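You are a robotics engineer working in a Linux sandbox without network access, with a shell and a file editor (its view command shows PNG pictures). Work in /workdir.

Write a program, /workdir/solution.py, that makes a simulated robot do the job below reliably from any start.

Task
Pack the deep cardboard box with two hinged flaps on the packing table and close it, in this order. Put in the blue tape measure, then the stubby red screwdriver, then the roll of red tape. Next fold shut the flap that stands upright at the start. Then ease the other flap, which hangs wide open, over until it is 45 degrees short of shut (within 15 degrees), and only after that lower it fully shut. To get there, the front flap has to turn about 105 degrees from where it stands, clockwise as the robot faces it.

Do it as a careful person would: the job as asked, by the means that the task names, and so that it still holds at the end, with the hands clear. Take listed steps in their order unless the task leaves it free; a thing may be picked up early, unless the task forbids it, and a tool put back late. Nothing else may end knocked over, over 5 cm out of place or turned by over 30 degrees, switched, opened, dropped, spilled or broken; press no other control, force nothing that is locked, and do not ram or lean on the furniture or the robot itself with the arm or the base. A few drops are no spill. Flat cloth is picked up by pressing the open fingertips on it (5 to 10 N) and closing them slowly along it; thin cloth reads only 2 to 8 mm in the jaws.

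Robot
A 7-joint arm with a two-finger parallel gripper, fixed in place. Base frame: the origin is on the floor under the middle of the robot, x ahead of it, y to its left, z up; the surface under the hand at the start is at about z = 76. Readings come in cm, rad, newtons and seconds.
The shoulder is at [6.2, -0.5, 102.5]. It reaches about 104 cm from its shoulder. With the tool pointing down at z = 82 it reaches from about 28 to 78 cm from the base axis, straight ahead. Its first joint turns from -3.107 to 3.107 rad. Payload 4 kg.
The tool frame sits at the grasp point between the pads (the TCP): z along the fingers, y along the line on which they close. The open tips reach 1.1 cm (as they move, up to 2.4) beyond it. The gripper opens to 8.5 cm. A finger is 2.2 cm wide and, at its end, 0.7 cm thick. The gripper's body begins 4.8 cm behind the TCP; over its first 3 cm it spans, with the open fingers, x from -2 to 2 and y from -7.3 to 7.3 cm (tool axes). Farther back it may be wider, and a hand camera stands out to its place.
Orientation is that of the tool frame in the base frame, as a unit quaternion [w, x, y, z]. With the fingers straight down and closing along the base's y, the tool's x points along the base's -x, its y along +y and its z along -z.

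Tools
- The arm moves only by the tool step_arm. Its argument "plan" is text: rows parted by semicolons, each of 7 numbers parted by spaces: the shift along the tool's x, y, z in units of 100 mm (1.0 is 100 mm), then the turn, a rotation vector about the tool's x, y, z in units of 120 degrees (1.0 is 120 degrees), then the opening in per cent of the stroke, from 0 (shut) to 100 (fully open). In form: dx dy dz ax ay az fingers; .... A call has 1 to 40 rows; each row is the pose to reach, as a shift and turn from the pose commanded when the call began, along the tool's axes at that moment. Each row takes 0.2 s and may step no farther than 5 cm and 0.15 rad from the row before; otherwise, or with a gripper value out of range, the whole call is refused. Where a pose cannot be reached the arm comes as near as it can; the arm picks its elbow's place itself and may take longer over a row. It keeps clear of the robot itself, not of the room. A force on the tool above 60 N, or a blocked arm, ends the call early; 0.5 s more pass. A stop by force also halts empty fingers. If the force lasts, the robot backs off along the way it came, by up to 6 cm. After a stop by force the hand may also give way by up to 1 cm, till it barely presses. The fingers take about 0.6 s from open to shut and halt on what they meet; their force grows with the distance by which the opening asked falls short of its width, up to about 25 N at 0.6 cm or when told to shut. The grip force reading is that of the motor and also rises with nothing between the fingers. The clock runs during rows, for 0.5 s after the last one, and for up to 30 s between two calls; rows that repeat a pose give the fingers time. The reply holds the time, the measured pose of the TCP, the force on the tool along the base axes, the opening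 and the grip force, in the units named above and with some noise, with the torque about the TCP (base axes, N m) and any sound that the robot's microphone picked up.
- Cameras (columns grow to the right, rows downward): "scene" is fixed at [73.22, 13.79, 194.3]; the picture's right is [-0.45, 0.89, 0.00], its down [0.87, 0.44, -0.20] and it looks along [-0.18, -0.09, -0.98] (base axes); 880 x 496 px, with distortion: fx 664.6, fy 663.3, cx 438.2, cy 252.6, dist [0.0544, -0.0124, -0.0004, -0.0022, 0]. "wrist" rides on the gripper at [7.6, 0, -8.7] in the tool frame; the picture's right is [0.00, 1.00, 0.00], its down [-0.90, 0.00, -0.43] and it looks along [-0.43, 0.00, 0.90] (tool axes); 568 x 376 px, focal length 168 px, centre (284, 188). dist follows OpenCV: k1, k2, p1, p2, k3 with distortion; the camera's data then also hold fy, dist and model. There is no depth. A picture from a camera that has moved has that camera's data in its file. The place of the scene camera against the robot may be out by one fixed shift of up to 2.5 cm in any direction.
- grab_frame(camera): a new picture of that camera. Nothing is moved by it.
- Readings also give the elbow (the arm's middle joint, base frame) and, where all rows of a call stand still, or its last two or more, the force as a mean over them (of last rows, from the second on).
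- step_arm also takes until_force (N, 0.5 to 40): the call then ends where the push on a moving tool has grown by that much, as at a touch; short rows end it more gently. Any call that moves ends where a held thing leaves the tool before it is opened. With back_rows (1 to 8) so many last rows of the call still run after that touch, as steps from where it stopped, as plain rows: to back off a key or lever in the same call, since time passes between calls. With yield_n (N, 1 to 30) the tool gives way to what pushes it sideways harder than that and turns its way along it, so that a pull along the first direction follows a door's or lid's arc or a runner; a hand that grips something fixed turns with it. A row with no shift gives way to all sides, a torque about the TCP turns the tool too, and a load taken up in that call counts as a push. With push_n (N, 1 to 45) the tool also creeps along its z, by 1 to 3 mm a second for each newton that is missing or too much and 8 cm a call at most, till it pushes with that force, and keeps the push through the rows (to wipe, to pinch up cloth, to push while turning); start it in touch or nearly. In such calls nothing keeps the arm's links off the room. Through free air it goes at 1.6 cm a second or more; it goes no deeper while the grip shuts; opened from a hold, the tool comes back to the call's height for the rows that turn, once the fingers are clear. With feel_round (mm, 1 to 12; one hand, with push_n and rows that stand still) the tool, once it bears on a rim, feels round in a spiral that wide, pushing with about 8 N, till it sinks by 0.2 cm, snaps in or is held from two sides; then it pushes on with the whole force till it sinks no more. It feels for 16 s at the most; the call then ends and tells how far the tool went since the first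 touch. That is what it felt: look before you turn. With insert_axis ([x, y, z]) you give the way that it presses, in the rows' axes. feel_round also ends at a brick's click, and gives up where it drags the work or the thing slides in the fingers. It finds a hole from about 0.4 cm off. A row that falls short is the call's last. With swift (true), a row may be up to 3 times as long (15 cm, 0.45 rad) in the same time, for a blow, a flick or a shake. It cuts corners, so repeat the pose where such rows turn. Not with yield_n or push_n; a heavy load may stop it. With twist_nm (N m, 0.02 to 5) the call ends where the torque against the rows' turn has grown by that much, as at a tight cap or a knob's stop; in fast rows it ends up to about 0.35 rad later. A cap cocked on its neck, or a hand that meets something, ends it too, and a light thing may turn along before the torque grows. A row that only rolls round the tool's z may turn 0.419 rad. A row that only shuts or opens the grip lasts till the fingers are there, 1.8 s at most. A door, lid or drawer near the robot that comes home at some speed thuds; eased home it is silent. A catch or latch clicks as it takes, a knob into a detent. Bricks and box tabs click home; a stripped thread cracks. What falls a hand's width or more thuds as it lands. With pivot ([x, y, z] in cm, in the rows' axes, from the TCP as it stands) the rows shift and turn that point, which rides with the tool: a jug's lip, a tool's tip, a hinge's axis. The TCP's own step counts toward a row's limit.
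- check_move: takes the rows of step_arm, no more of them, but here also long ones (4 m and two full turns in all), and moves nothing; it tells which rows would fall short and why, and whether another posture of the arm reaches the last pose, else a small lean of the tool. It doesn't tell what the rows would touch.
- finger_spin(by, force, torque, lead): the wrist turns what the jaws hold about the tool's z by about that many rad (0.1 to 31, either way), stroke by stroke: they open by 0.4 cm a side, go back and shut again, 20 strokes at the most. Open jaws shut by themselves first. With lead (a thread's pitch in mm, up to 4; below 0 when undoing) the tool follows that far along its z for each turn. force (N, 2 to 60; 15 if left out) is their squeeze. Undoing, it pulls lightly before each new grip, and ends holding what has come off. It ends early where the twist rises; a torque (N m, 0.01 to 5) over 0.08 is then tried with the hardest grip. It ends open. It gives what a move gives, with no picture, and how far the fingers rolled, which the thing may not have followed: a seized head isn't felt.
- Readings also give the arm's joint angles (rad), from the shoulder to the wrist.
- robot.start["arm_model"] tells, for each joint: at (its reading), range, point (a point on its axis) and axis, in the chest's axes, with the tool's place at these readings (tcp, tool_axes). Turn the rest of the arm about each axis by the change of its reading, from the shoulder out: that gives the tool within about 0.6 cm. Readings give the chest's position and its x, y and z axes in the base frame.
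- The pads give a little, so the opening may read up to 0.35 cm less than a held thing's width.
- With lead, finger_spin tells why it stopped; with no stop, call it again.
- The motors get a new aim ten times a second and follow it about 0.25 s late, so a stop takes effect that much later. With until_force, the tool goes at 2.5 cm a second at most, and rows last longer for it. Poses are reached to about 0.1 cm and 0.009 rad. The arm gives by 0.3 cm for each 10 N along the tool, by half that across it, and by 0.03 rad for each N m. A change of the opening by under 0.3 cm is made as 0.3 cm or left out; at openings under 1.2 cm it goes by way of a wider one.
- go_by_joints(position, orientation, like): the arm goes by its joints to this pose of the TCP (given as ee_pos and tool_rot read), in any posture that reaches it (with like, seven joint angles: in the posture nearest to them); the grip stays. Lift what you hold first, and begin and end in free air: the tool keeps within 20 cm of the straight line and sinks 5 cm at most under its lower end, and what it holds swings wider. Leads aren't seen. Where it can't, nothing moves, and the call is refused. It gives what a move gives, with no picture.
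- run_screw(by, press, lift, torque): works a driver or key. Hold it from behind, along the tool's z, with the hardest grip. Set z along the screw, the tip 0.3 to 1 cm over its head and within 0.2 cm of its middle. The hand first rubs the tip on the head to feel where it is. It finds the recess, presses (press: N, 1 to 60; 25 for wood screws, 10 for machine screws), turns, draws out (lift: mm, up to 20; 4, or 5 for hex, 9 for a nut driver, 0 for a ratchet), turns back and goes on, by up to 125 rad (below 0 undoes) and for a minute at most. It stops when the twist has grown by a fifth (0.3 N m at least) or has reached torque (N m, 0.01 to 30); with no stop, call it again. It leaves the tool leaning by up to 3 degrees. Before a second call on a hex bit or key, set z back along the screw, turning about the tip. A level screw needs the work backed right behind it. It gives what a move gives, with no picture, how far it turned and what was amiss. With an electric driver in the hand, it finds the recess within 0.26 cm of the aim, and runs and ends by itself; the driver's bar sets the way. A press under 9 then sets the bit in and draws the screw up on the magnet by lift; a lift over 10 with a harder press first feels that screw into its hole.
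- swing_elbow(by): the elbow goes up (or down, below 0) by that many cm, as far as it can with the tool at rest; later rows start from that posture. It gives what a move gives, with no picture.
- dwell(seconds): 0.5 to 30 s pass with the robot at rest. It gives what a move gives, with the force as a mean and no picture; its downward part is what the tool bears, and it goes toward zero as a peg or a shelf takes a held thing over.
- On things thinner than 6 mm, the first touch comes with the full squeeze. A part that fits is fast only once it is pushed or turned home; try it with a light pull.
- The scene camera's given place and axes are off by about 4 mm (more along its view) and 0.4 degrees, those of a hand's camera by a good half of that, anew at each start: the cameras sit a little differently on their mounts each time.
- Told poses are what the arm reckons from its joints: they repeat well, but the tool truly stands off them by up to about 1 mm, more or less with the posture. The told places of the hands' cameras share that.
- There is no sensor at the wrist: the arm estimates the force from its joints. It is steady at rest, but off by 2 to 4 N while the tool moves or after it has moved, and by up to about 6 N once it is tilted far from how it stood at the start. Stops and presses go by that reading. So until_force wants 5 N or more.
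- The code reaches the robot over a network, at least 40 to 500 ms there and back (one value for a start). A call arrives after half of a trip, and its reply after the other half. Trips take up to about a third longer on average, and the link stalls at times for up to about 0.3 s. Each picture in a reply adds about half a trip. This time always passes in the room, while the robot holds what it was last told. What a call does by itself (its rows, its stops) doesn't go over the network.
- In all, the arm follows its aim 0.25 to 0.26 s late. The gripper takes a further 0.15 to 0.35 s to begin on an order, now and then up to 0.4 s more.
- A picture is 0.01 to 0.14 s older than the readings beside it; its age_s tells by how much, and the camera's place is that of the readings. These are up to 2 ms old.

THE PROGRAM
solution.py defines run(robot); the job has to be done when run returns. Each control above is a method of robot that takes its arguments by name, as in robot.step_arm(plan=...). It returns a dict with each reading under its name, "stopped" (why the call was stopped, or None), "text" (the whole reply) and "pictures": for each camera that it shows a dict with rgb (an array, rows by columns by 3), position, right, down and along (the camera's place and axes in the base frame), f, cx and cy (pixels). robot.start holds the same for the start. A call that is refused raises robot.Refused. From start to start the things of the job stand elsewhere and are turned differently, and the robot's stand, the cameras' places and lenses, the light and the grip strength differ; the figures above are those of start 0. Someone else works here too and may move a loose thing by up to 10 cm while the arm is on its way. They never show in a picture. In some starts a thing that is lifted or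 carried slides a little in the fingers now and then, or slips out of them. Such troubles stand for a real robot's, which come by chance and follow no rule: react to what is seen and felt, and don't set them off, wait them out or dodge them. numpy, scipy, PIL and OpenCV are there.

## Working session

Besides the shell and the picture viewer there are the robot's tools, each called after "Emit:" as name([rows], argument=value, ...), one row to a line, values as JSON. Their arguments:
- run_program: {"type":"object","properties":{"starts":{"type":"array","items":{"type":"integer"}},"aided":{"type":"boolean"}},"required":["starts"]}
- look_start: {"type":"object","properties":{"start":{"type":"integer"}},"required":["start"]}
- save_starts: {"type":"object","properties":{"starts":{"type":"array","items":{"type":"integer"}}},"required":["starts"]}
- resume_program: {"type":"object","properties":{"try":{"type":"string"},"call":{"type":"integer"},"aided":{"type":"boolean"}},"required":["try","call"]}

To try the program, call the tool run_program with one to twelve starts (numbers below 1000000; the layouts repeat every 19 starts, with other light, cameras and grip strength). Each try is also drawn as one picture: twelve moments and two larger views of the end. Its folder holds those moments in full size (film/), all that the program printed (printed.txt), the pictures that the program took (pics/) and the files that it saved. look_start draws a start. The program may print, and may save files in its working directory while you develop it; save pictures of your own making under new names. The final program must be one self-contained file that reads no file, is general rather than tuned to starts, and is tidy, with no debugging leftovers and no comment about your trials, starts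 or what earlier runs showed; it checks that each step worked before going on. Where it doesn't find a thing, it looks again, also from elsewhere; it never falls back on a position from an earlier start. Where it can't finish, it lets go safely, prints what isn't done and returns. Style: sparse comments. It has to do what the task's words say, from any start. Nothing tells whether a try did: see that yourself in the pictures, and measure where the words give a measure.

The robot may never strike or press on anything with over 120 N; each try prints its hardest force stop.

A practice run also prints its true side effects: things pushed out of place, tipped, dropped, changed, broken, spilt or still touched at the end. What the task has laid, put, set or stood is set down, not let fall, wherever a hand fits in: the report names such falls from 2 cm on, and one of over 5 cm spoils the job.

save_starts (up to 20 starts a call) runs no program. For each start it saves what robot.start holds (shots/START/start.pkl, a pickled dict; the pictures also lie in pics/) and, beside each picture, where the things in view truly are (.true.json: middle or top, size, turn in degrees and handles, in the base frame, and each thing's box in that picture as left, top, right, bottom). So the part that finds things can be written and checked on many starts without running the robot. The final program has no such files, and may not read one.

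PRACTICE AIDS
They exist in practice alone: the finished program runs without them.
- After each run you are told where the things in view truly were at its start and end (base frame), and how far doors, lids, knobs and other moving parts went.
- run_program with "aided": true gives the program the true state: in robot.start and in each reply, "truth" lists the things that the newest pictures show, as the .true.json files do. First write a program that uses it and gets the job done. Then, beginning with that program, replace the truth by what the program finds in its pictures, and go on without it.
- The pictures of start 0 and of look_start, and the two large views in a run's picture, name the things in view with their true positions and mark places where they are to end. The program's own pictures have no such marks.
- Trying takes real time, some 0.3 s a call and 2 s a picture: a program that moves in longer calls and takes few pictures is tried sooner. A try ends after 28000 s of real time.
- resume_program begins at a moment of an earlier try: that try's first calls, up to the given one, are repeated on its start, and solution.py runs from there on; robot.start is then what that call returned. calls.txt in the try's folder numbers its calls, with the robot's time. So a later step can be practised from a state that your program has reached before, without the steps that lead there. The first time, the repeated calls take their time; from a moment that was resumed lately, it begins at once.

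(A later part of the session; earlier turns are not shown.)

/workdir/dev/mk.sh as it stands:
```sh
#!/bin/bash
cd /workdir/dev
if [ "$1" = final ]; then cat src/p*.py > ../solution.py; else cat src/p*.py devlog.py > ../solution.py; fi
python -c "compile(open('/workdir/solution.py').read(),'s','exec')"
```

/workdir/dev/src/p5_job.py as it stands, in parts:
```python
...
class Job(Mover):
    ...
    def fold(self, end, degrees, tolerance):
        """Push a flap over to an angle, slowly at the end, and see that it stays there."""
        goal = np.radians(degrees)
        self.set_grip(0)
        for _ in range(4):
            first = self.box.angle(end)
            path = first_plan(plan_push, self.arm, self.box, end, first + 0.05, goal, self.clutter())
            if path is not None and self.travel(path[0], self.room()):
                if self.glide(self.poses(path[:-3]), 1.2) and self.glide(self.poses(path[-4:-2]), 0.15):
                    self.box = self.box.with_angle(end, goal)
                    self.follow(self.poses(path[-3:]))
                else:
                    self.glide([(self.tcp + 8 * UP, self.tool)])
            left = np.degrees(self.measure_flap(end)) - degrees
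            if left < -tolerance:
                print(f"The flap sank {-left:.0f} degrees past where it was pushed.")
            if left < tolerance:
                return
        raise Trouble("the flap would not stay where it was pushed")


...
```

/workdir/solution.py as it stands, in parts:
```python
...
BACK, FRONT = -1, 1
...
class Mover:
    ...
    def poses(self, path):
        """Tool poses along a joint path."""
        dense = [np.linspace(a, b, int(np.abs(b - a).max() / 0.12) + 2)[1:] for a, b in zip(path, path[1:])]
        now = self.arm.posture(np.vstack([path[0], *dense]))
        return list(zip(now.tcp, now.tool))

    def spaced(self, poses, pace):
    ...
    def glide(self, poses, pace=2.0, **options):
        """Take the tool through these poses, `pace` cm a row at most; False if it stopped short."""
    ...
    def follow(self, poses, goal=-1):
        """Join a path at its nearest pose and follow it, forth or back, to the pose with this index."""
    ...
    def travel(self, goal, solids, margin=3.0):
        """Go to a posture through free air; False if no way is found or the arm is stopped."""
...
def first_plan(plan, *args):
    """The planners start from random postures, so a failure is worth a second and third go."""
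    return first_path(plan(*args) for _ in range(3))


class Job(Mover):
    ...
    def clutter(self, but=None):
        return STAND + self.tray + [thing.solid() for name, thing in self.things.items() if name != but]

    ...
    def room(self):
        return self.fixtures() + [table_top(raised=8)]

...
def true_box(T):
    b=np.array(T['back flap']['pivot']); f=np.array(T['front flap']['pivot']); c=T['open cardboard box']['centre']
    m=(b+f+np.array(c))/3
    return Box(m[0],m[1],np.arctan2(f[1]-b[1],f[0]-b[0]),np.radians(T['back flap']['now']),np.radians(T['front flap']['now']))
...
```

Emit:
run_program(starts=[136,72,140,127,145,146,147,148,149,150,151,155], aided=true)

```text
start 136: the program ran to its end; ended at 315 s after 143 calls; force stops 0; side effects: none; picture: runs/036_start136/film.png
truly, at the start (base frame, cm): tape measure middle [47.8, 12.1, 79.3], turned 12.0 degrees; open cardboard box middle [71.3, 8.3, 89.5], turned -22.0 degrees; stubby screwdriver middle [33.0, -10.9, 77.6], turned -68.0 degrees; insulating tape middle [44.0, -8.5, 76.9], turned 131.0 degrees; back flap middle [78.8, 26.6, 112.6], turned to 90.0 degrees (shut 0.0, open 170.0); front flap middle [60.6, -17.8, 107.9], turned to 150.3 degrees (shut 0.0, open 170.0)
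truly, at the end (base frame, cm): open cardboard box middle [71.3, 8.3, 89.5], turned -22.0 degrees; back flap middle [75.2, 17.8, 103.2], turned to 0.1 degrees (shut 0.0, open 170.0); front flap middle [67.5, -1.1, 103.2], turned to 0.4 degrees (shut 0.0, open 170.0)
truly, parts that move: back flap turns from 0 (shut) to 170 (open) degrees: 90 at the start, 0.1 to 90 on the way, 0.1 at the end; front flap turns from 0 (shut) to 170 (open) degrees: 150.3 at the start, 0.4 to 150.7 on the way, 0.4 at the end
The box is packed and shut.
calls 143 cpu 42 stops 0 approaches 4 pushes 3

start 72: the program ran to its end; ended at 411 s after 162 calls; force stops 0; side effects: none; picture: runs/036_start72/film.png
truly, at the start (base frame, cm): tape measure middle [46.3, 29.4, 79.3], turned -154.0 degrees; open cardboard box middle [77.7, 16.5, 89.5], turned 173.0 degrees; stubby screwdriver middle [50.4, -1.5, 77.6], turned 160.0 degrees; insulating tape middle [56.9, -20.1, 76.9], turned 40.0 degrees; back flap middle [75.4, -3.2, 112.6], turned to 90.0 degrees (shut 0.0, open 170.0); front flap middle [81.0, 44.5, 107.9], turned to 150.3 degrees (shut 0.0, open 170.0)
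truly, at the end (base frame, cm): open cardboard box middle [77.7, 16.5, 89.5], turned 173.0 degrees; insulating tape middle [76.9, 16.0, 77.3], turned 125.0 degrees; back flap middle [76.5, 6.3, 103.2], turned to 0.3 degrees (shut 0.0, open 170.0); front flap middle [78.9, 26.6, 103.3], turned to 0.8 degrees (shut 0.0, open 170.0)
truly, parts that move: back flap turns from 0 (shut) to 170 (open) degrees: 90 at the start, 0.3 to 90 on the way, 0.3 at the end; front flap turns from 0 (shut) to 170 (open) degrees: 150.3 at the start, 0.8 to 150.9 on the way, 0.8 at the end
The box is packed and shut.
calls 162 cpu 54 stops 3 approaches 5 pushes 3

start 140: the program ran to its end; ended at 309 s after 129 calls; force stops 0; side effects: none; picture: runs/036_start140/film.png
truly, at the start (base frame, cm): tape measure middle [64.9, -38.2, 79.3], turned -115.0 degrees; open cardboard box middle [36.6, -61.7, 89.5], turned -63.0 degrees; stubby screwdriver middle [60.7, -29.3, 77.6], turned 179.0 degrees; insulating tape middle [40.7, -23.5, 76.9], turned 33.0 degrees; back flap middle [54.3, -52.7, 112.6], turned to 90.0 degrees (shut 0.0, open 170.0); front flap middle [11.4, -74.4, 107.9], turned to 150.3 degrees (shut 0.0, open 170.0)
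truly, at the end (base frame, cm): open cardboard box middle [36.6, -61.7, 89.5], turned -63.0 degrees; stubby screwdriver middle [25.2, -63.7, 78.0], turned 161.0 degrees; insulating tape middle [35.7, -60.3, 77.3], turned 44.0 degrees; back flap middle [45.8, -57.0, 103.1], turned to -0.0 degrees (shut 0.0, open 170.0); front flap middle [27.6, -66.2, 103.2], turned to 0.3 degrees (shut 0.0, open 170.0)
truly, parts that move: back flap turns from 0 (shut) to 170 (open) degrees: 90 at the start, 0 to 90 on the way, -0 at the end; front flap turns from 0 (shut) to 170 (open) degrees: 150.3 at the start, 0.3 to 150.7 on the way, 0.3 at the end
The box is packed and shut.
calls 129 cpu 45 stops 0 approaches 3 pushes 3

start 127: the program ran to its end; ended at 301 s after 131 calls; force stops 0; side effects: none; picture: runs/036_start127/film.png
truly, at the start (base frame, cm): tape measure middle [45.4, 66.0, 79.3], turned -157.0 degrees; open cardboard box middle [58.6, 22.9, 89.5], turned -90.0 degrees; stubby screwdriver middle [42.1, 52.7, 77.6], turned -104.0 degrees; insulating tape middle [33.3, 44.8, 76.9], turned 44.0 degrees; back flap middle [78.4, 23.0, 112.6], turned to 90.0 degrees (shut 0.0, open 170.0); front flap middle [30.4, 22.6, 107.9], turned to 150.3 degrees (shut 0.0, open 170.0)
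truly, at the end (base frame, cm): open cardboard box middle [58.6, 22.9, 89.5], turned -90.0 degrees; insulating tape middle [58.1, 22.4, 77.3], turned 14.0 degrees; back flap middle [68.9, 22.9, 103.1], turned to 0.0 degrees (shut 0.0, open 170.0); front flap middle [48.5, 22.8, 103.2], turned to 0.2 degrees (shut 0.0, open 170.0)
truly, parts that move: back flap turns from 0 (shut) to 170 (open) degrees: 90 at the start, 0 to 90 on the way, 0 at the end; front flap turns from 0 (shut) to 170 (open) degrees: 150.3 at the start, 0.2 to 150.7 on the way, 0.2 at the end
The box is packed and shut.
calls 131 cpu 48 stops 0 approaches 3 pushes 4

start 145: the program ran to its end; ended at 318 s after 132 calls; force stops 0; side effects: none; picture: runs/036_start145/film.png
truly, at the start (base frame, cm): tape measure middle [30.1, 40.2, 79.3], turned 53.0 degrees; open cardboard box middle [75.7, 6.5, 89.5], turned -176.0 degrees; stubby screwdriver middle [40.4, 24.8, 77.6], turned 112.0 degrees; insulating tape middle [55.9, 12.5, 76.9], turned 149.0 degrees; back flap middle [77.2, -13.3, 112.6], turned to 90.0 degrees (shut 0.0, open 170.0); front flap middle [73.5, 34.6, 107.9], turned to 150.3 degrees (shut 0.0, open 170.0)
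truly, at the end (base frame, cm): open cardboard box middle [75.7, 6.5, 89.5], turned -176.0 degrees; insulating tape middle [74.2, 6.3, 77.3], turned -43.0 degrees; back flap middle [76.5, -3.8, 103.1], turned to -0.0 degrees (shut 0.0, open 170.0); front flap middle [74.9, 16.6, 103.2], turned to 0.6 degrees (shut 0.0, open 170.0)
truly, parts that move: back flap turns from 0 (shut) to 170 (open) degrees: 90 at the start, 0 to 90 on the way, -0 at the end; front flap turns from 0 (shut) to 170 (open) degrees: 150.3 at the start, 0.6 to 150.7 on the way, 0.6 at the end
The box is packed and shut.
calls 132 cpu 39 stops 0 approaches 3 pushes 3

start 146: the program ran to its end; ended at 304 s after 137 calls; force stops 0; side effects: none; picture: runs/036_start146/film.png
truly, at the start (base frame, cm): tape measure middle [45.5, 66.0, 79.3], turned -158.0 degrees; open cardboard box middle [58.6, 22.8, 89.5], turned -90.0 degrees; stubby screwdriver middle [42.1, 52.7, 77.6], turned -104.0 degrees; insulating tape middle [33.3, 44.8, 76.9], turned 44.0 degrees; back flap middle [78.4, 23.0, 112.6], turned to 90.0 degrees (shut 0.0, open 170.0); front flap middle [30.4, 22.6, 107.9], turned to 150.3 degrees (shut 0.0, open 170.0)
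truly, at the end (base frame, cm): open cardboard box middle [58.6, 22.8, 89.5], turned -90.0 degrees; insulating tape middle [59.5, 22.6, 77.3], turned -11.0 degrees; back flap middle [68.9, 22.9, 103.1], turned to 0.1 degrees (shut 0.0, open 170.0); front flap middle [48.5, 22.8, 103.2], turned to 0.3 degrees (shut 0.0, open 170.0)
truly, parts that move: back flap turns from 0 (shut) to 170 (open) degrees: 90 at the start, 0.1 to 90 on the way, 0.1 at the end; front flap turns from 0 (shut) to 170 (open) degrees: 150.3 at the start, 0.3 to 150.7 on the way, 0.3 at the end
The box is packed and shut.
calls 137 cpu 42 stops 2 approaches 4 pushes 3

start 147: the program ran to its end; ended at 349 s after 143 calls; force stops 0; side effects: none; picture: runs/036_start147/film.png
truly, at the start (base frame, cm): tape measure middle [38.0, 69.3, 79.3], turned -2.0 degrees; open cardboard box middle [50.8, 36.2, 89.5], turned -31.0 degrees; stubby screwdriver middle [25.6, 56.7, 77.6], turned -82.0 degrees; insulating tape middle [8.1, 60.4, 76.9], turned -91.0 degrees; back flap middle [60.9, 53.2, 112.6], turned to 90.0 degrees (shut 0.0, open 170.0); front flap middle [36.3, 12.0, 107.9], turned to 150.3 degrees (shut 0.0, open 170.0)
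truly, at the end (base frame, cm): open cardboard box middle [50.8, 36.2, 89.5], turned -31.0 degrees; insulating tape middle [49.2, 36.9, 77.3], turned 98.0 degrees; back flap middle [56.1, 45.0, 103.1], turned to -0.0 degrees (shut 0.0, open 170.0); front flap middle [45.6, 27.5, 103.2], turned to 0.3 degrees (shut 0.0, open 170.0)
truly, parts that move: back flap turns from 0 (shut) to 170 (open) degrees: 90 at the start, 0 to 90 on the way, -0 at the end; front flap turns from 0 (shut) to 170 (open) degrees: 150.3 at the start, 0.3 to 150.8 on the way, 0.3 at the end
The box is packed and shut.
calls 143 cpu 40 stops 1 approaches 4 pushes 3

start 148: the program ran to its end; ended at 348 s after 142 calls; force stops 0; side effects: none; picture: runs/036_start148/film.png
truly, at the start (base frame, cm): tape measure middle [46.3, 29.4, 79.3], turned -154.0 degrees; open cardboard box middle [77.7, 16.5, 89.5], turned 173.0 degrees; stubby screwdriver middle [50.4, -1.5, 77.6], turned 160.0 degrees; insulating tape middle [56.9, -20.1, 76.9], turned 40.0 degrees; back flap middle [75.4, -3.2, 112.6], turned to 90.0 degrees (shut 0.0, open 170.0); front flap middle [81.0, 44.5, 107.9], turned to 150.3 degrees (shut 0.0, open 170.0)
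truly, at the end (base frame, cm): open cardboard box middle [77.7, 16.5, 89.5], turned 173.0 degrees; insulating tape middle [76.4, 16.0, 77.3], turned 100.0 degrees; back flap middle [76.5, 6.2, 103.1], turned to 0.0 degrees (shut 0.0, open 170.0); front flap middle [78.9, 26.5, 103.2], turned to 0.4 degrees (shut 0.0, open 170.0)
truly, parts that move: back flap turns from 0 (shut) to 170 (open) degrees: 90 at the start, 0 to 90 on the way, 0 at the end; front flap turns from 0 (shut) to 170 (open) degrees: 150.3 at the start, 0.4 to 150.8 on the way, 0.4 at the end
The box is packed and shut.
calls 142 cpu 47 stops 0 approaches 3 pushes 3

start 149: the program ran to its end; ended at 344 s after 155 calls; force stops 0; side effects: none; picture: runs/036_start149/film.png
truly, at the start (base frame, cm): tape measure middle [35.9, -22.8, 79.3], turned 119.0 degrees; open cardboard box middle [71.7, -18.5, 89.5], turned 137.0 degrees; stubby screwdriver middle [34.0, -5.0, 77.6], turned -160.0 degrees; insulating tape middle [30.8, -33.9, 76.9], turned 88.0 degrees; back flap middle [58.2, -33.0, 112.6], turned to 90.0 degrees (shut 0.0, open 170.0); front flap middle [90.9, 2.2, 107.9], turned to 150.3 degrees (shut 0.0, open 170.0)
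truly, at the end (base frame, cm): open cardboard box middle [71.7, -18.5, 89.5], turned 137.0 degrees; stubby screwdriver middle [75.9, -6.4, 77.8], turned 29.0 degrees; insulating tape middle [71.5, -17.9, 77.3], turned 154.0 degrees; back flap middle [64.7, -26.1, 103.1], turned to -0.0 degrees (shut 0.0, open 170.0); front flap middle [78.6, -11.1, 103.2], turned to 0.5 degrees (shut 0.0, open 170.0)
truly, parts that move: back flap turns from 0 (shut) to 170 (open) degrees: 90 at the start, 0 to 90 on the way, -0 at the end; front flap turns from 0 (shut) to 170 (open) degrees: 150.3 at the start, 0.5 to 150.7 on the way, 0.5 at the end
The box is packed and shut.
calls 155 cpu 50 stops 3 approaches 5 pushes 3

start 150: the program ran to its end; ended at 334 s after 145 calls; force stops 0; side effects: none; picture: runs/036_start150/film.png
truly, at the start (base frame, cm): tape measure middle [55.7, 29.9, 79.3], turned -80.0 degrees; open cardboard box middle [77.7, -19.1, 89.5], turned -172.0 degrees; stubby screwdriver middle [35.5, 22.9, 77.6], turned 120.0 degrees; insulating tape middle [42.4, -26.7, 76.9], turned 62.0 degrees; back flap middle [80.6, -38.7, 112.6], turned to 90.0 degrees (shut 0.0, open 170.0); front flap middle [73.6, 8.8, 107.9], turned to 150.3 degrees (shut 0.0, open 170.0)
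truly, at the end (base frame, cm): open cardboard box middle [77.7, -19.1, 89.5], turned -172.0 degrees; insulating tape middle [76.9, -20.2, 77.3], turned 168.0 degrees; back flap middle [79.2, -29.3, 103.2], turned to 0.1 degrees (shut 0.0, open 170.0); front flap middle [76.2, -9.1, 103.2], turned to 0.5 degrees (shut 0.0, open 170.0)
truly, parts that move: back flap turns from 0 (shut) to 170 (open) degrees: 90 at the start, 0.1 to 90 on the way, 0.1 at the end; front flap turns from 0 (shut) to 170 (open) degrees: 150.3 at the start, 0.5 to 150.7 on the way, 0.5 at the end
The box is packed and shut.
calls 145 cpu 46 stops 2 approaches 5 pushes 3

start 151: the program ran to its end; ended at 309 s after 137 calls; force stops 0; side effects: none; picture: runs/036_start151/film.png
truly, at the start (base frame, cm): tape measure middle [45.2, 25.0, 79.3], turned -73.0 degrees; open cardboard box middle [74.1, 5.7, 89.5], turned 170.0 degrees; stubby screwdriver middle [48.0, 1.6, 77.6], turned 99.0 degrees; insulating tape middle [46.3, -17.3, 76.9], turned 120.0 degrees; back flap middle [70.8, -13.8, 112.6], turned to 90.0 degrees (shut 0.0, open 170.0); front flap middle [78.8, 33.5, 107.9], turned to 150.3 degrees (shut 0.0, open 170.0)
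truly, at the end (base frame, cm): open cardboard box middle [74.1, 5.7, 89.5], turned 170.0 degrees; stubby screwdriver middle [72.5, 16.9, 78.0], turned 131.0 degrees; insulating tape middle [72.9, 6.2, 77.3], turned 172.0 degrees; back flap middle [72.4, -4.5, 103.2], turned to 0.1 degrees (shut 0.0, open 170.0); front flap middle [75.8, 15.7, 103.3], turned to 0.7 degrees (shut 0.0, open 170.0)
truly, parts that move: back flap turns from 0 (shut) to 170 (open) degrees: 90 at the start, 0.1 to 90 on the way, 0.1 at the end; front flap turns from 0 (shut) to 170 (open) degrees: 150.3 at the start, 0.7 to 150.7 on the way, 0.7 at the end
The box is packed and shut.
calls 137 cpu 38 stops 0 approaches 5 pushes 3

start 155: the program ran to its end; ended at 423 s after 182 calls; force stops 0; side effects: none; picture: runs/036_start155/film.png
truly, at the start (base frame, cm): tape measure middle [47.8, 12.1, 79.3], turned 12.0 degrees; open cardboard box middle [71.3, 8.3, 89.5], turned -22.0 degrees; stubby screwdriver middle [33.0, -10.9, 77.6], turned -68.0 degrees; insulating tape middle [44.0, -8.5, 76.9], turned 131.0 degrees; back flap middle [78.8, 26.6, 112.6], turned to 90.0 degrees (shut 0.0, open 170.0); front flap middle [60.6, -17.8, 107.9], turned to 150.3 degrees (shut 0.0, open 170.0)
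truly, at the end (base frame, cm): tape measure middle [74.0, 18.4, 79.7], turned -71.0 degrees; open cardboard box middle [71.3, 8.3, 89.5], turned -22.0 degrees; back flap middle [75.2, 17.8, 103.1], turned to 0.1 degrees (shut 0.0, open 170.0); front flap middle [67.5, -1.1, 103.2], turned to 0.3 degrees (shut 0.0, open 170.0)
truly, parts that move: back flap turns from 0 (shut) to 170 (open) degrees: 90 at the start, 0.1 to 90 on the way, 0.1 at the end; front flap turns from 0 (shut) to 170 (open) degrees: 150.3 at the start, 0.3 to 150.8 on the way, 0.3 at the end
The box is packed and shut.
calls 182 cpu 50 stops 2 approaches 6 pushes 3
```

```bash
cd /workdir/dev; export OMP_NUM_THREADS=1; python d14.py 036; grep -h "survey err" ../runs/036*/dev.txt; grep "flap_angle" ../runs/036*/dev.txt | sed 's/.*036_//; s/\/dev.txt:flap_angle//' | paste - - - ; grep -A60 "> fold" ../runs/036_start127/dev.txt | cut -c1-170 | tail -62
```

```text
036_start127 in maxF 4.7 gap 1.4 planfail 0 travelfail 1 left 0 slid 0 dev 0.14 box 0.47 tray refused 1
036_start136 in maxF 4.0 gap 2.0 planfail 0 travelfail 0 left 0 slid 0 dev 0 box 0.48 tray refused 3
036_start140 in maxF 4.3 gap 2.2 planfail 0 travelfail 0 left 0 slid 0 dev 0 box 0.53 tray refused 2
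036_start145 in maxF 6.9 gap 2.4 planfail 0 travelfail 0 left 0 slid 0 dev 0 box 0.55 tray refused 3
036_start146 in maxF 5.9 gap 1.5 planfail 0 travelfail 0 left 2 slid 1 dev 0.14 box 0.49 tray refused 3
036_start147 in maxF 4.4 gap 1.4 planfail 0 travelfail 1 left 1 slid 0 dev 0.08 box 0.53 tray refused 1
036_start148 in maxF 6.1 gap 2.1 planfail 0 travelfail 0 left 0 slid 0 dev 0 box 0.46 tray refused 5
036_start149 in maxF 4.8 gap 2.0 planfail 0 travelfail 2 left 3 slid 0 dev 0 box 0.44 tray refused 2
036_start150 in maxF 4.2 gap 2.0 planfail 0 travelfail 1 left 2 slid 0 dev 0 box 0.53 tray refused 1
036_start151 in maxF 4.2 gap 2.1 planfail 0 travelfail 0 left 0 slid 0 dev 0 box 0.51 NOTRAY refused 2
036_start155 in maxF 6.5 gap 1.2 planfail 6 travelfail 1 left 2 slid 1 dev 0 box 0.46 tray refused 4
036_start72 in maxF 4.6 gap 2.0 planfail 0 travelfail 0 left 3 slid 2 dev 0 box 0.52 tray refused 1
survey err [ 0.34 -0.08] -0.2deg shift [-2.7 -0.4  0. ]
survey err [ 0.26 -0.03] -0.5deg shift [ 1.4 -1.2  0. ]
survey err [0.16 0.2 ] 0.1deg shift [1.7 0.3 0. ]
survey err [-0.01 -0.13] 0.2deg shift [-0.9  0.7  0. ]
survey err [0.36 0.05] -0.1deg shift [1.5 0.1 0. ]
survey err [0.24 0.41] 0.1deg shift [-0.4  0.   0. ]
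survey err [-0.51 -0.19] 0.1deg shift [ 2.1 -0.3  0. ]
survey err [ 0.35 -0.09] -0.2deg shift [ 1.6 -0.6  0. ]
survey err [0.11 0.08] -0.0deg shift [ 0.1 -1.8  0. ]
survey err [0.25 0.01] 0.2deg shift [-0.8 -1.2  0. ]
survey err [0.52 0.01] -0.2deg shift [-1.4  0.7  0. ]
survey err [-0.27 -0.04] -0.0deg shift [ 0.5 -0.7  0. ]
start127 0 true [0.5, 150.7]	start127 150 true [0.5, 150.7]	start127 46 true [0.2, 45.6]
start127 0 true [0.0, 0.2]	start136 0 true [0.6, 150.7]	start136 46 true [0.3, 45.6]
start136 0 true [0.1, 0.4]	start140 0 true [0.4, 150.7]	start140 47 true [0.1, 45.8]
start140 0 true [-0.0, 0.3]	start145 0 true [0.0, 150.7]	start145 47 true [-0.0, 45.7]
start145 0 true [-0.0, 0.6]	start146 0 true [0.5, 150.7]	start146 46 true [0.2, 45.5]
start146 0 true [0.1, 0.3]	start147 0 true [0.4, 150.8]	start147 46 true [0.1, 45.6]
start147 0 true [-0.0, 0.3]	start148 0 true [0.5, 150.8]	start148 46 true [0.2, 44.5]
start148 0 true [0.0, 0.4]	start149 0 true [0.3, 150.7]	start149 46 true [0.0, 46.4]
start149 0 true [-0.0, 0.5]	start150 0 true [0.6, 150.7]	start150 47 true [0.3, 45.3]
start150 0 true [0.1, 0.5]	start151 0 true [0.5, 150.7]	start151 47 true [0.3, 46.6]
start151 0 true [0.1, 0.7]	start155 0 true [0.5, 150.8]	start155 46 true [0.2, 46.5]
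start155 0 true [0.1, 0.3]	start72 0 true [0.8, 150.9]	start72 46 true [0.5, 46.0]
start72 0 true [0.3, 0.8]		
  #94 go_b t210.9 [77.97, 3.02, 115.45] F[-2.1, 1.0, 2.8] w0.00 g27 dq 0.04 
  #95 go_b t213.1 [82.25, 0.9, 117.96] F[-2.4, 0.4, 3.3] w0.00 g28 dq 0.02 
  #96 go_by_joints REFUSED it found no way there; nothing moved
  #97 go_b t214.3 [82.65, 6.86, 117.59] F[-2.3, 0.2, 3.0] w0.00 g28 dq 0.02 
  #98 go_b t215.4 [82.64, 11.57, 116.49] F[0.0, 0.6, 3.2] w0.00 g27 dq 0.04 
  #99 step t223.4 [62.75, 14.09, 108.43] F[-1.0, 0.1, 4.1] w0.00 g28 
  #100 step t227.8 [62.52, 13.82, 105.81] F[-2.3, -2.1, 3.2] w0.00 g27 
  #101 step t229.4 [63.56, 14.43, 110.38] F[-3.6, -1.1, 1.6] w0.00 g27 
> measure_flap
  #102 picture wrist measure_flap
> find_box
  #103 go_b t231.7 [54.66, 22.13, 116.22] F[-0.6, -1.6, 0.7] w0.00 g27 dq 0.01 
  #104 go_b t233.7 [45.43, 17.47, 128.14] F[0.7, 0.1, 1.8] w0.00 g27 dq 0.05 
  #105 picture wrist find_box
  #106 picture scene find_box
search_box 0.51 err [ 0.22 -0.11] 0.4deg
flap_angle 0 true [0.5, 150.7]
> fold (1, 45, 10)
  #107 step t238.6 [45.46, 17.48, 128.13] F[0.7, -0.1, 1.8] w0.00 g27 
best_path gap 1.45
travel FAILED
> measure_flap
  #108 picture wrist measure_flap
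> find_box
  #109 go_b t244.9 [45.57, 17.46, 128.14] F[-0.2, 0.1, 2.1] w0.00 g27 dq 0.05 
  #110 picture wrist find_box
  #111 picture scene find_box
search_box 0.47 err [-0.05 -0.28] 0.2deg
flap_angle 150 true [0.5, 150.7]
best_path gap 1.73
  #112 go_b t252.4 [33.11, 26.03, 124.27] F[0.5, -1.2, 2.3] w0.00 g27 dq 0.10 
  #113 go_b t254.4 [20.38, 27.56, 119.24] F[1.4, -0.9, 3.5] w0.00 g27 dq 0.01 
  #114 go_b t257.1 [10.14, 24.18, 111.4] F[2.5, 0.4, 2.9] w0.00 g28 dq 0.03 
  #115 go_b t259.4 [16.92, 31.37, 110.04] F[2.5, -0.1, 4.0] w0.00 g27 dq 0.04 
  #116 step t268.1 [45.93, 27.96, 117.74] F[-0.4, 2.5, 4.8] w0.00 g28 
  #117 step t272.3 [47.83, 27.82, 116.28] F[0.0, 2.7, 5.6] w0.00 g27 
  #118 step t274.1 [41.59, 31.79, 120.08] F[1.3, 2.3, 4.2] w0.00 g28 
> measure_flap
  #119 picture wrist measure_flap
> find_box
  #120 go_b t280.2 [45.86, 17.63, 128.1] F[0.5, 0.7, 1.1] w0.00 g27 dq 0.07 
  #121 picture wrist find_box
  #122 picture scene find_box
search_box 0.59 err [ 0.22 -0.32] -0.0deg
flap_angle 46 true [0.2, 45.6]
> fold (1, 0, 5)
  #123 step t284.9 [45.84, 17.66, 128.09] F[0.5, 0.7, 1.0] w0.00 g27 
best_path gap 2.90
  #124 go_b t287.6 [44.17, 27.41, 124.35] F[1.6, -0.3, 2.9] w0.00 g28 dq 0.14 
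travel dev 0.14
  #125 step t292.6 [54.26, 24.76, 108.15] F[-0.8, 0.7, 2.8] w0.00 g27 
  #126 step t296.6 [54.5, 24.47, 105.98] F[-0.4, -0.9, 2.1] w0.00 g27 heard: thud
  #127 step t298.6 [52.79, 28.19, 113.21] F[-1.7, -0.8, 1.9] w0.00 g27 
> measure_flap
  #128 picture wrist measure_flap
> find_box
  #129 go_b t300.8 [45.59, 17.64, 128.2] F[-0.1, 1.0, 1.1] w0.00 g28 dq 0.09 
travel dev 0.09
  #130 picture wrist find_box
  #131 picture scene find_box
search_box 0.51 err [-0.   -0.35] -0.2deg
flap_angle 0 true [0.0, 0.2]
```

```bash
cd /workdir/dev; for r in ../runs/03[2456]_*; do awk -v r=$(basename $r) '/^> fold/{f=$0} /^> pack/{f=$0} /thud/{print r, f, $1,$2,$3,$4,$5,$6}' $r/dev.txt; done | grep fold | cut -c1-120; echo; cat flapchk.py; cat ../runs/036_start127/calls.txt | sed -n 124,128p | cut -c1-400
```

```text
032_start111 > fold (-1, 0, 5) #101 step t235.7 [64.11, -17.68, 106.04]
034_start119 > fold (-1, 0, 5) #114 step t241.1 [63.72, -3.07, 106.01]
034_start120 > fold (-1, 0, 5) #97 step t230.6 [49.77, -18.24, 106.08]
034_start121 > fold (1, 0, 5) #131 step t293.4 [32.11, -61.48, 105.95]
034_start123 > fold (1, 0, 5) #132 step t300.1 [77.46, 3.34, 105.91]
034_start124 > fold (1, 0, 5) #147 step t373.6 [53.11, -20.2, 106.0]
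035_start134 > fold (1, 0, 5) #141 step t316.7 [47.1, -19.61, 106.06]
035_start140 > fold (1, 0, 5) #127 step t298.9 [30.2, -58.02, 105.93]
035_start142 > fold (-1, 0, 5) #96 step t235.1 [73.89, -4.89, 105.97]
036_start127 > fold (1, 0, 5) #126 step t296.6 [54.5, 24.47, 105.98]
036_start136 > fold (1, 0, 5) #137 step t306.9 [66.34, 6.09, 105.97]
036_start140 > fold (-1, 0, 5) #96 step t241.5 [38.56, -55.14, 106.01]
036_start147 > fold (-1, 0, 5) #113 step t279.3 [45.41, 43.65, 105.84]
036_start149 > fold (-1, 0, 5) #121 step t276.2 [64.5, -17.61, 106.03]

# flap angle at the intermediate stop, from saved pictures and the reported true box pose
import sys,glob,json,cv2,numpy as np,pickle,os
sys.path.insert(0,'/workdir'); import solution as S
class V(S.View):
    def __init__(s,p):
        d=json.load(open(p[:-4]+'.json')); d['rgb']=cv2.imread(p)[...,::-1]
        class A:
            radius=np.array([0.1])
            def posture(s,q): return 0
            def balls(s,p): return np.array([[0,0,-500.]])
        super().__init__(d,A(),0)
T=eval(open(sys.argv[2]).read())
for run in sorted(glob.glob('/workdir/runs/'+sys.argv[1]+'*')):
    n=int(run.split('start')[1]); b,f=np.array(T[n][0]),np.array(T[n][1])
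    box=S.Box(*((b+f)/2),np.arctan2(*(f-b)[::-1]),0.0,np.radians(170))
    ps=sorted(glob.glob(run+'/pics/*.png'))
    print(n,'%.0f'%np.degrees(S.flap_angle([V(p) for p in ps[-6:-3]],box,S.FRONT)))
124 292.6 s step_arm
125 296.6 s step_arm
126 298.6 s step_arm
127 298.7 s grab_frame
128 300.8 s go_by_joints
```

```bash
cd /workdir/dev; cat > inj_thud.py <<'E'

def run(robot):
    job=Job(robot); T={}
    def tr(cam='scene'):
        for t in robot.grab_frame(camera=cam)['truth']: T[t['name']]=t
        return T['front flap']['now']
    tr(); tr('wrist'); job.box=true_box(T); job.opening=0.0
    path=first_plan(plan_push,job.arm,job.box,FRONT,job.box.front+0.05,0.0,job.clutter())
    job.travel(path[0],job.room())
    note=job.note
    def n2(reply,aim=None):
        print('  t%.1f z%.2f F%s'%(reply['time_s'],reply['ee_pos'][2],reply['wrist_force']),'THUD' if 'thud' in reply['text'] else '',end=' '); return note(reply,aim)
    job.note=n2
    job.glide(job.poses(path[:-4]),1.2); print('flap',tr())
    job.glide(job.poses(path[-5:-3]),1.2); print('flap',tr())
    steps=job.spaced(job.poses(path[-4:-2]),0.15)
    for i in range(0,len(steps),3):
        job.glide(steps[i:i+3],0.16); print('flap',tr())
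    job.follow(job.poses(path[-3:])); print('flap',tr())
E
./mk.sh; cat inj_thud.py >> ../solution.py
```

```text
(no output)
```

Emit:
resume_program(try="036_start127", call=123, aided=true)

```text
start 127: the program ran to its end; ended at 308 s after 25 calls; force stops 0; side effects: none; picture: runs/037_start127/film.png
truly, at the start (base frame, cm): tape measure middle [45.4, 66.0, 79.3], turned -157.0 degrees; open cardboard box middle [58.6, 22.9, 89.5], turned -90.0 degrees; stubby screwdriver middle [42.1, 52.7, 77.6], turned -104.0 degrees; insulating tape middle [33.3, 44.8, 76.9], turned 44.0 degrees; back flap middle [78.4, 23.0, 112.6], turned to 90.0 degrees (shut 0.0, open 170.0); front flap middle [30.4, 22.6, 107.9], turned to 150.3 degrees (shut 0.0, open 170.0)
truly, at the end (base frame, cm): open cardboard box middle [58.6, 22.9, 89.5], turned -90.0 degrees; insulating tape middle [58.1, 22.4, 77.3], turned 14.0 degrees; back flap middle [68.9, 22.9, 103.1], turned to -0.0 degrees (shut 0.0, open 170.0); front flap middle [48.5, 22.8, 103.2], turned to 0.3 degrees (shut 0.0, open 170.0)
truly, parts that move: back flap turns from 0 (shut) to 170 (open) degrees: 90 at the start, 0 to 90 on the way, -0 at the end; front flap turns from 0 (shut) to 170 (open) degrees: 150.3 at the start, 0.3 to 150.7 on the way, 0.3 at the end
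  t294.6 z111.53 F[-1.9, -1.1, 3.3]  flap 19.3
  t296.1 z108.78 F[-0.8, -0.5, 1.7]  flap 9.8
  t297.5 z108.50 F[0.2, -1.1, 2.1]  flap 9.0
  t298.8 z108.08 F[-0.4, -1.6, 1.5]  flap 7.4
  t300.1 z107.67 F[0.0, -1.3, 2.0]  flap 6.2
  t301.5 z107.19 F[0.2, -1.1, 2.9]  flap 4.6
  t302.8 z106.82 F[-1.1, -1.6, 2.6]  flap 3.4
  t304.1 z106.44 F[-1.5, -1.5, 3.2]  flap 2.1
  t305.5 z106.03 F[-1.6, -0.4, 3.7]  flap 0.7
  t306.4 z105.90 F[-0.9, 0.1, 4.4]  flap 0.3
  t308.2 z113.34 F[-0.2, -1.0, 1.9]  flap 0.3
```

```bash
cd /workdir/dev; sed -i 's/self.poses(path\[-4:-2\]), 0.15)/self.poses(path[-4:-2]), 0.075)/' src/p5_job.py; grep -n "0.075" src/p5_job.py; ./mk.sh; cat > inj_folds.py <<'E'

Job.pack=lambda self,item:None
E
cat inj_folds.py >> ../solution.py
```

```text
287:                if self.glide(self.poses(path[:-3]), 1.2) and self.glide(self.poses(path[-4:-2]), 0.075):
```

Emit:
run_program(starts=[111,119,120,121,123,124,134,140,142,136,147,149], aided=true)

```text
start 111: the program ran to its end; ended at 116 s after 49 calls; force stops 0; side effects: none; picture: runs/038_start111/film.png
truly, at the start (base frame, cm): tape measure middle [35.9, -22.8, 79.3], turned 119.0 degrees; open cardboard box middle [71.7, -18.5, 89.5], turned 137.0 degrees; stubby screwdriver middle [34.0, -5.0, 77.6], turned -160.0 degrees; insulating tape middle [30.8, -33.9, 76.9], turned 88.0 degrees; back flap middle [58.2, -33.0, 112.6], turned to 90.0 degrees (shut 0.0, open 170.0); front flap middle [90.9, 2.2, 107.9], turned to 150.3 degrees (shut 0.0, open 170.0)
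truly, at the end (base frame, cm): tape measure middle [35.9, -22.8, 79.3], turned 119.0 degrees; open cardboard box middle [71.7, -18.5, 89.5], turned 137.0 degrees; stubby screwdriver middle [34.0, -5.0, 77.6], turned -160.0 degrees; insulating tape middle [30.8, -33.9, 76.9], turned 88.0 degrees; back flap middle [64.7, -26.1, 103.1], turned to 0.0 degrees (shut 0.0, open 170.0); front flap middle [78.6, -11.1, 103.2], turned to 0.4 degrees (shut 0.0, open 170.0)
truly, parts that move: back flap turns from 0 (shut) to 170 (open) degrees: 90 at the start, 0 to 90 on the way, 0 at the end; front flap turns from 0 (shut) to 170 (open) degrees: 150.3 at the start, 0.4 to 150.6 on the way, 0.4 at the end
The box is packed and shut.
calls 49 cpu 24 stops 0 approaches 0 pushes 3

start 119: the program ran to its end; ended at 110 s after 46 calls; force stops 0; side effects: none; picture: runs/038_start119/film.png
truly, at the start (base frame, cm): tape measure middle [78.7, 20.8, 79.3], turned 178.0 degrees; open cardboard box middle [70.0, -7.4, 89.5], turned 3.0 degrees; stubby screwdriver middle [47.8, 10.3, 77.6], turned 33.0 degrees; insulating tape middle [33.7, 4.8, 76.9], turned -143.0 degrees; back flap middle [69.0, 12.3, 112.6], turned to 90.0 degrees (shut 0.0, open 170.0); front flap middle [71.4, -35.6, 107.9], turned to 150.3 degrees (shut 0.0, open 170.0)
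truly, at the end (base frame, cm): tape measure middle [78.7, 20.8, 79.3], turned 178.0 degrees; open cardboard box middle [70.0, -7.4, 89.5], turned 3.0 degrees; stubby screwdriver middle [47.8, 10.3, 77.6], turned 33.0 degrees; insulating tape middle [33.7, 4.8, 76.9], turned -143.0 degrees; back flap middle [69.5, 2.9, 103.2], turned to 0.1 degrees (shut 0.0, open 170.0); front flap middle [70.5, -17.5, 103.2], turned to 0.6 degrees (shut 0.0, open 170.0)
truly, parts that move: back flap turns from 0 (shut) to 170 (open) degrees: 90 at the start, 0.1 to 90 on the way, 0.1 at the end; front flap turns from 0 (shut) to 170 (open) degrees: 150.3 at the start, 0.6 to 150.6 on the way, 0.6 at the end
The box is packed and shut.
calls 46 cpu 24 stops 0 approaches 0 pushes 3

start 120: the program ran to its end; ended at 129 s after 56 calls; force stops 0; side effects: none; picture: runs/038_start120/film.png
truly, at the start (base frame, cm): tape measure middle [71.6, 30.4, 79.3], turned 177.0 degrees; open cardboard box middle [54.8, -18.0, 89.5], turned 106.0 degrees; stubby screwdriver middle [40.0, 19.9, 77.6], turned -66.0 degrees; insulating tape middle [53.8, 35.4, 76.9], turned 64.0 degrees; back flap middle [35.8, -23.6, 112.6], turned to 90.0 degrees (shut 0.0, open 170.0); front flap middle [81.9, -10.1, 107.9], turned to 150.3 degrees (shut 0.0, open 170.0)
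truly, at the end (base frame, cm): tape measure middle [71.6, 30.4, 79.3], turned 177.0 degrees; open cardboard box middle [54.8, -18.0, 89.5], turned 106.0 degrees; stubby screwdriver middle [40.0, 19.9, 77.6], turned -66.0 degrees; insulating tape middle [53.8, 35.4, 76.9], turned 64.0 degrees; back flap middle [44.9, -20.9, 103.1], turned to -0.0 degrees (shut 0.0, open 170.0); front flap middle [64.5, -15.2, 103.2], turned to 0.6 degrees (shut 0.0, open 170.0)
truly, parts that move: back flap turns from 0 (shut) to 170 (open) degrees: 90 at the start, -0 to 90 on the way, -0 at the end; front flap turns from 0 (shut) to 170 (open) degrees: 150.3 at the start, 0.6 to 150.7 on the way, 0.6 at the end
The box is packed and shut.
calls 56 cpu 24 stops 0 approaches 0 pushes 3

start 121: the program ran to its end; ended at 117 s after 48 calls; force stops 0; side effects: none; picture: runs/038_start121/film.png
truly, at the start (base frame, cm): tape measure middle [64.9, -38.2, 79.3], turned -115.0 degrees; open cardboard box middle [36.6, -61.7, 89.5], turned -63.0 degrees; stubby screwdriver middle [60.7, -29.3, 77.6], turned 179.0 degrees; insulating tape middle [40.7, -23.5, 76.9], turned 33.0 degrees; back flap middle [54.3, -52.7, 112.6], turned to 90.0 degrees (shut 0.0, open 170.0); front flap middle [11.4, -74.4, 107.9], turned to 150.3 degrees (shut 0.0, open 170.0)
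truly, at the end (base frame, cm): tape measure middle [64.9, -38.2, 79.3], turned -115.0 degrees; open cardboard box middle [36.6, -61.7, 89.5], turned -63.0 degrees; stubby screwdriver middle [60.7, -29.3, 77.6], turned 179.0 degrees; insulating tape middle [40.7, -23.5, 76.9], turned 33.0 degrees; back flap middle [45.8, -57.0, 103.1], turned to -0.0 degrees (shut 0.0, open 170.0); front flap middle [27.6, -66.2, 103.2], turned to 0.2 degrees (shut 0.0, open 170.0)
truly, parts that move: back flap turns from 0 (shut) to 170 (open) degrees: 90 at the start, -0 to 90 on the way, -0 at the end; front flap turns from 0 (shut) to 170 (open) degrees: 150.3 at the start, 0.2 to 150.6 on the way, 0.2 at the end
The box is packed and shut.
calls 48 cpu 25 stops 0 approaches 0 pushes 3

start 123: the program ran to its end; ended at 129 s after 46 calls; force stops 0; side effects: none; picture: runs/038_start123/film.png
truly, at the start (base frame, cm): tape measure middle [47.7, 20.1, 79.3], turned -177.0 degrees; open cardboard box middle [81.6, -1.4, 89.5], turned 173.0 degrees; stubby screwdriver middle [47.6, 33.5, 77.6], turned -66.0 degrees; insulating tape middle [50.1, -11.2, 76.9], turned -24.0 degrees; back flap middle [79.1, -21.1, 112.6], turned to 90.0 degrees (shut 0.0, open 170.0); front flap middle [85.2, 26.6, 107.9], turned to 150.3 degrees (shut 0.0, open 170.0)
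truly, at the end (base frame, cm): tape measure middle [47.7, 20.1, 79.3], turned -177.0 degrees; open cardboard box middle [81.6, -1.4, 89.5], turned 173.0 degrees; stubby screwdriver middle [47.6, 33.5, 77.6], turned -66.0 degrees; insulating tape middle [50.1, -11.2, 76.9], turned -24.0 degrees; back flap middle [80.3, -11.6, 103.2], turned to 0.1 degrees (shut 0.0, open 170.0); front flap middle [82.9, 8.6, 103.2], turned to 0.4 degrees (shut 0.0, open 170.0)
truly, parts that move: back flap turns from 0 (shut) to 170 (open) degrees: 90 at the start, 0.1 to 90 on the way, 0.1 at the end; front flap turns from 0 (shut) to 170 (open) degrees: 150.3 at the start, 0.4 to 150.6 on the way, 0.4 at the end
The box is packed and shut.
calls 46 cpu 24 stops 0 approaches 0 pushes 3

start 124: the program ran to its end; ended at 129 s after 48 calls; force stops 0; side effects: none; picture: runs/038_start124/film.png
truly, at the start (base frame, cm): tape measure middle [68.2, 20.0, 79.3], turned 95.0 degrees; open cardboard box middle [49.8, -22.4, 89.5], turned 132.0 degrees; stubby screwdriver middle [59.9, 18.7, 77.6], turned -82.0 degrees; insulating tape middle [29.3, 25.6, 76.9], turned 179.0 degrees; back flap middle [35.2, -35.8, 112.6], turned to 90.0 degrees (shut 0.0, open 170.0); front flap middle [70.6, -3.4, 107.9], turned to 150.3 degrees (shut 0.0, open 170.0)
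truly, at the end (base frame, cm): tape measure middle [68.2, 20.0, 79.3], turned 95.0 degrees; open cardboard box middle [49.8, -22.4, 89.5], turned 132.0 degrees; stubby screwdriver middle [59.9, 18.7, 77.6], turned -82.0 degrees; insulating tape middle [29.3, 25.6, 76.9], turned 179.0 degrees; back flap middle [42.2, -29.4, 103.1], turned to -0.0 degrees (shut 0.0, open 170.0); front flap middle [57.3, -15.6, 103.2], turned to 0.5 degrees (shut 0.0, open 170.0)
truly, parts that move: back flap turns from 0 (shut) to 170 (open) degrees: 90 at the start, -0 to 90 on the way, -0 at the end; front flap turns from 0 (shut) to 170 (open) degrees: 150.3 at the start, 0.5 to 150.6 on the way, 0.5 at the end
The box is packed and shut.
calls 48 cpu 24 stops 0 approaches 0 pushes 3

start 134: the program ran to its end; ended at 129 s after 53 calls; force stops 0; side effects: none; picture: runs/038_start134/film.png
truly, at the start (base frame, cm): tape measure middle [73.2, 24.9, 79.3], turned -36.0 degrees; open cardboard box middle [45.9, -15.3, 89.5], turned -5.0 degrees; stubby screwdriver middle [71.2, 5.4, 77.6], turned 11.0 degrees; insulating tape middle [55.9, 23.8, 76.9], turned -93.0 degrees; back flap middle [47.8, 4.4, 112.6], turned to 90.0 degrees (shut 0.0, open 170.0); front flap middle [43.2, -43.4, 107.9], turned to 150.3 degrees (shut 0.0, open 170.0)
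truly, at the end (base frame, cm): tape measure middle [73.2, 24.9, 79.3], turned -36.0 degrees; open cardboard box middle [45.9, -15.3, 89.5], turned -5.0 degrees; stubby screwdriver middle [71.2, 5.4, 77.6], turned 11.0 degrees; insulating tape middle [55.9, 23.8, 76.9], turned -93.0 degrees; back flap middle [46.9, -5.0, 103.1], turned to -0.0 degrees (shut 0.0, open 170.0); front flap middle [44.9, -25.4, 103.2], turned to 0.6 degrees (shut 0.0, open 170.0)
truly, parts that move: back flap turns from 0 (shut) to 170 (open) degrees: 90 at the start, -0 to 90 on the way, -0 at the end; front flap turns from 0 (shut) to 170 (open) degrees: 150.3 at the start, 0.6 to 150.6 on the way, 0.6 at the end
The box is packed and shut.
calls 53 cpu 24 stops 0 approaches 0 pushes 3

start 140: the program ran to its end; ended at 122 s after 48 calls; force stops 0; side effects: none; picture: runs/038_start140/film.png
truly, at the start (base frame, cm): tape measure middle [64.9, -38.2, 79.3], turned -115.0 degrees; open cardboard box middle [36.6, -61.7, 89.5], turned -63.0 degrees; stubby screwdriver middle [60.7, -29.3, 77.6], turned 179.0 degrees; insulating tape middle [40.7, -23.5, 76.9], turned 33.0 degrees; back flap middle [54.3, -52.7, 112.6], turned to 90.0 degrees (shut 0.0, open 170.0); front flap middle [11.4, -74.4, 107.9], turned to 150.3 degrees (shut 0.0, open 170.0)
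truly, at the end (base frame, cm): tape measure middle [64.9, -38.2, 79.3], turned -115.0 degrees; open cardboard box middle [36.6, -61.7, 89.5], turned -63.0 degrees; stubby screwdriver middle [60.7, -29.3, 77.6], turned 179.0 degrees; insulating tape middle [40.7, -23.5, 76.9], turned 33.0 degrees; back flap middle [45.8, -57.0, 103.1], turned to -0.0 degrees (shut 0.0, open 170.0); front flap middle [27.6, -66.2, 103.2], turned to 0.4 degrees (shut 0.0, open 170.0)
truly, parts that move: back flap turns from 0 (shut) to 170 (open) degrees: 90 at the start, -0 to 90 on the way, -0 at the end; front flap turns from 0 (shut) to 170 (open) degrees: 150.3 at the start, 0.4 to 150.6 on the way, 0.4 at the end
The box is packed and shut.
calls 48 cpu 23 stops 0 approaches 0 pushes 3

start 142: the program ran to its end; ended at 136 s after 46 calls; force stops 0; side effects: none; picture: runs/038_start142/film.png
truly, at the start (base frame, cm): tape measure middle [47.7, 20.1, 79.3], turned -177.0 degrees; open cardboard box middle [81.6, -1.4, 89.5], turned 173.0 degrees; stubby screwdriver middle [47.6, 33.5, 77.6], turned -66.0 degrees; insulating tape middle [50.1, -11.2, 76.9], turned -24.0 degrees; back flap middle [79.1, -21.1, 112.6], turned to 90.0 degrees (shut 0.0, open 170.0); front flap middle [85.2, 26.6, 107.9], turned to 150.3 degrees (shut 0.0, open 170.0)
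truly, at the end (base frame, cm): tape measure middle [47.7, 20.1, 79.3], turned -177.0 degrees; open cardboard box middle [81.6, -1.4, 89.5], turned 173.0 degrees; stubby screwdriver middle [47.6, 33.5, 77.6], turned -66.0 degrees; insulating tape middle [50.1, -11.2, 76.9], turned -24.0 degrees; back flap middle [80.3, -11.6, 103.2], turned to 0.3 degrees (shut 0.0, open 170.0); front flap middle [82.9, 8.6, 103.3], turned to 0.7 degrees (shut 0.0, open 170.0)
truly, parts that move: back flap turns from 0 (shut) to 170 (open) degrees: 90 at the start, 0.3 to 90 on the way, 0.3 at the end; front flap turns from 0 (shut) to 170 (open) degrees: 150.3 at the start, 0.7 to 150.6 on the way, 0.7 at the end
The box is packed and shut.
calls 46 cpu 23 stops 0 approaches 0 pushes 3

start 136: the program ran to its end; ended at 131 s after 47 calls; force stops 0; side effects: none; picture: runs/038_start136/film.png
truly, at the start (base frame, cm): tape measure middle [47.8, 12.1, 79.3], turned 12.0 degrees; open cardboard box middle [71.3, 8.3, 89.5], turned -22.0 degrees; stubby screwdriver middle [33.0, -10.9, 77.6], turned -68.0 degrees; insulating tape middle [44.0, -8.5, 76.9], turned 131.0 degrees; back flap middle [78.8, 26.6, 112.6], turned to 90.0 degrees (shut 0.0, open 170.0); front flap middle [60.6, -17.8, 107.9], turned to 150.3 degrees (shut 0.0, open 170.0)
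truly, at the end (base frame, cm): tape measure middle [47.8, 12.1, 79.3], turned 12.0 degrees; open cardboard box middle [71.3, 8.3, 89.5], turned -22.0 degrees; stubby screwdriver middle [33.0, -10.9, 77.6], turned -68.0 degrees; insulating tape middle [44.0, -8.5, 76.9], turned 131.0 degrees; back flap middle [75.2, 17.8, 103.1], turned to 0.0 degrees (shut 0.0, open 170.0); front flap middle [67.5, -1.1, 103.2], turned to 0.6 degrees (shut 0.0, open 170.0)
truly, parts that move: back flap turns from 0 (shut) to 170 (open) degrees: 90 at the start, 0 to 90 on the way, 0 at the end; front flap turns from 0 (shut) to 170 (open) degrees: 150.3 at the start, 0.6 to 150.6 on the way, 0.6 at the end
The box is packed and shut.
calls 47 cpu 25 stops 0 approaches 0 pushes 3

start 147: the program ran to its end; ended at 141 s after 48 calls; force stops 0; side effects: none; picture: runs/038_start147/film.png
truly, at the start (base frame, cm): tape measure middle [38.0, 69.3, 79.3], turned -2.0 degrees; open cardboard box middle [50.8, 36.2, 89.5], turned -31.0 degrees; stubby screwdriver middle [25.6, 56.7, 77.6], turned -82.0 degrees; insulating tape middle [8.1, 60.4, 76.9], turned -91.0 degrees; back flap middle [60.9, 53.2, 112.6], turned to 90.0 degrees (shut 0.0, open 170.0); front flap middle [36.3, 12.0, 107.9], turned to 150.3 degrees (shut 0.0, open 170.0)
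truly, at the end (base frame, cm): tape measure middle [38.0, 69.3, 79.3], turned -2.0 degrees; open cardboard box middle [50.8, 36.2, 89.5], turned -31.0 degrees; stubby screwdriver middle [25.6, 56.7, 77.6], turned -82.0 degrees; insulating tape middle [8.1, 60.4, 76.9], turned -91.0 degrees; back flap middle [56.1, 45.0, 103.1], turned to -0.0 degrees (shut 0.0, open 170.0); front flap middle [45.6, 27.5, 103.2], turned to 0.4 degrees (shut 0.0, open 170.0)
truly, parts that move: back flap turns from 0 (shut) to 170 (open) degrees: 90 at the start, 0 to 90 on the way, -0 at the end; front flap turns from 0 (shut) to 170 (open) degrees: 150.3 at the start, 0.4 to 150.6 on the way, 0.4 at the end
The box is packed and shut.
calls 48 cpu 24 stops 0 approaches 0 pushes 3

start 149: the program ran to its end; ended at 130 s after 49 calls; force stops 0; side effects: none; picture: runs/038_start149/film.png
truly, at the start (base frame, cm): tape measure middle [35.9, -22.8, 79.3], turned 119.0 degrees; open cardboard box middle [71.7, -18.5, 89.5], turned 137.0 degrees; stubby screwdriver middle [34.0, -5.0, 77.6], turned -160.0 degrees; insulating tape middle [30.8, -33.9, 76.9], turned 88.0 degrees; back flap middle [58.2, -33.0, 112.6], turned to 90.0 degrees (shut 0.0, open 170.0); front flap middle [90.9, 2.2, 107.9], turned to 150.3 degrees (shut 0.0, open 170.0)
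truly, at the end (base frame, cm): tape measure middle [35.9, -22.8, 79.3], turned 119.0 degrees; open cardboard box middle [71.7, -18.5, 89.5], turned 137.0 degrees; stubby screwdriver middle [34.0, -5.0, 77.6], turned -160.0 degrees; insulating tape middle [30.8, -33.9, 76.9], turned 88.0 degrees; back flap middle [64.7, -26.1, 103.1], turned to -0.0 degrees (shut 0.0, open 170.0); front flap middle [78.6, -11.1, 103.3], turned to 0.7 degrees (shut 0.0, open 170.0)
truly, parts that move: back flap turns from 0 (shut) to 170 (open) degrees: 90 at the start, 0 to 90 on the way, -0 at the end; front flap turns from 0 (shut) to 170 (open) degrees: 150.3 at the start, 0.7 to 150.6 on the way, 0.7 at the end
The box is packed and shut.
calls 49 cpu 24 stops 0 approaches 0 pushes 3
```

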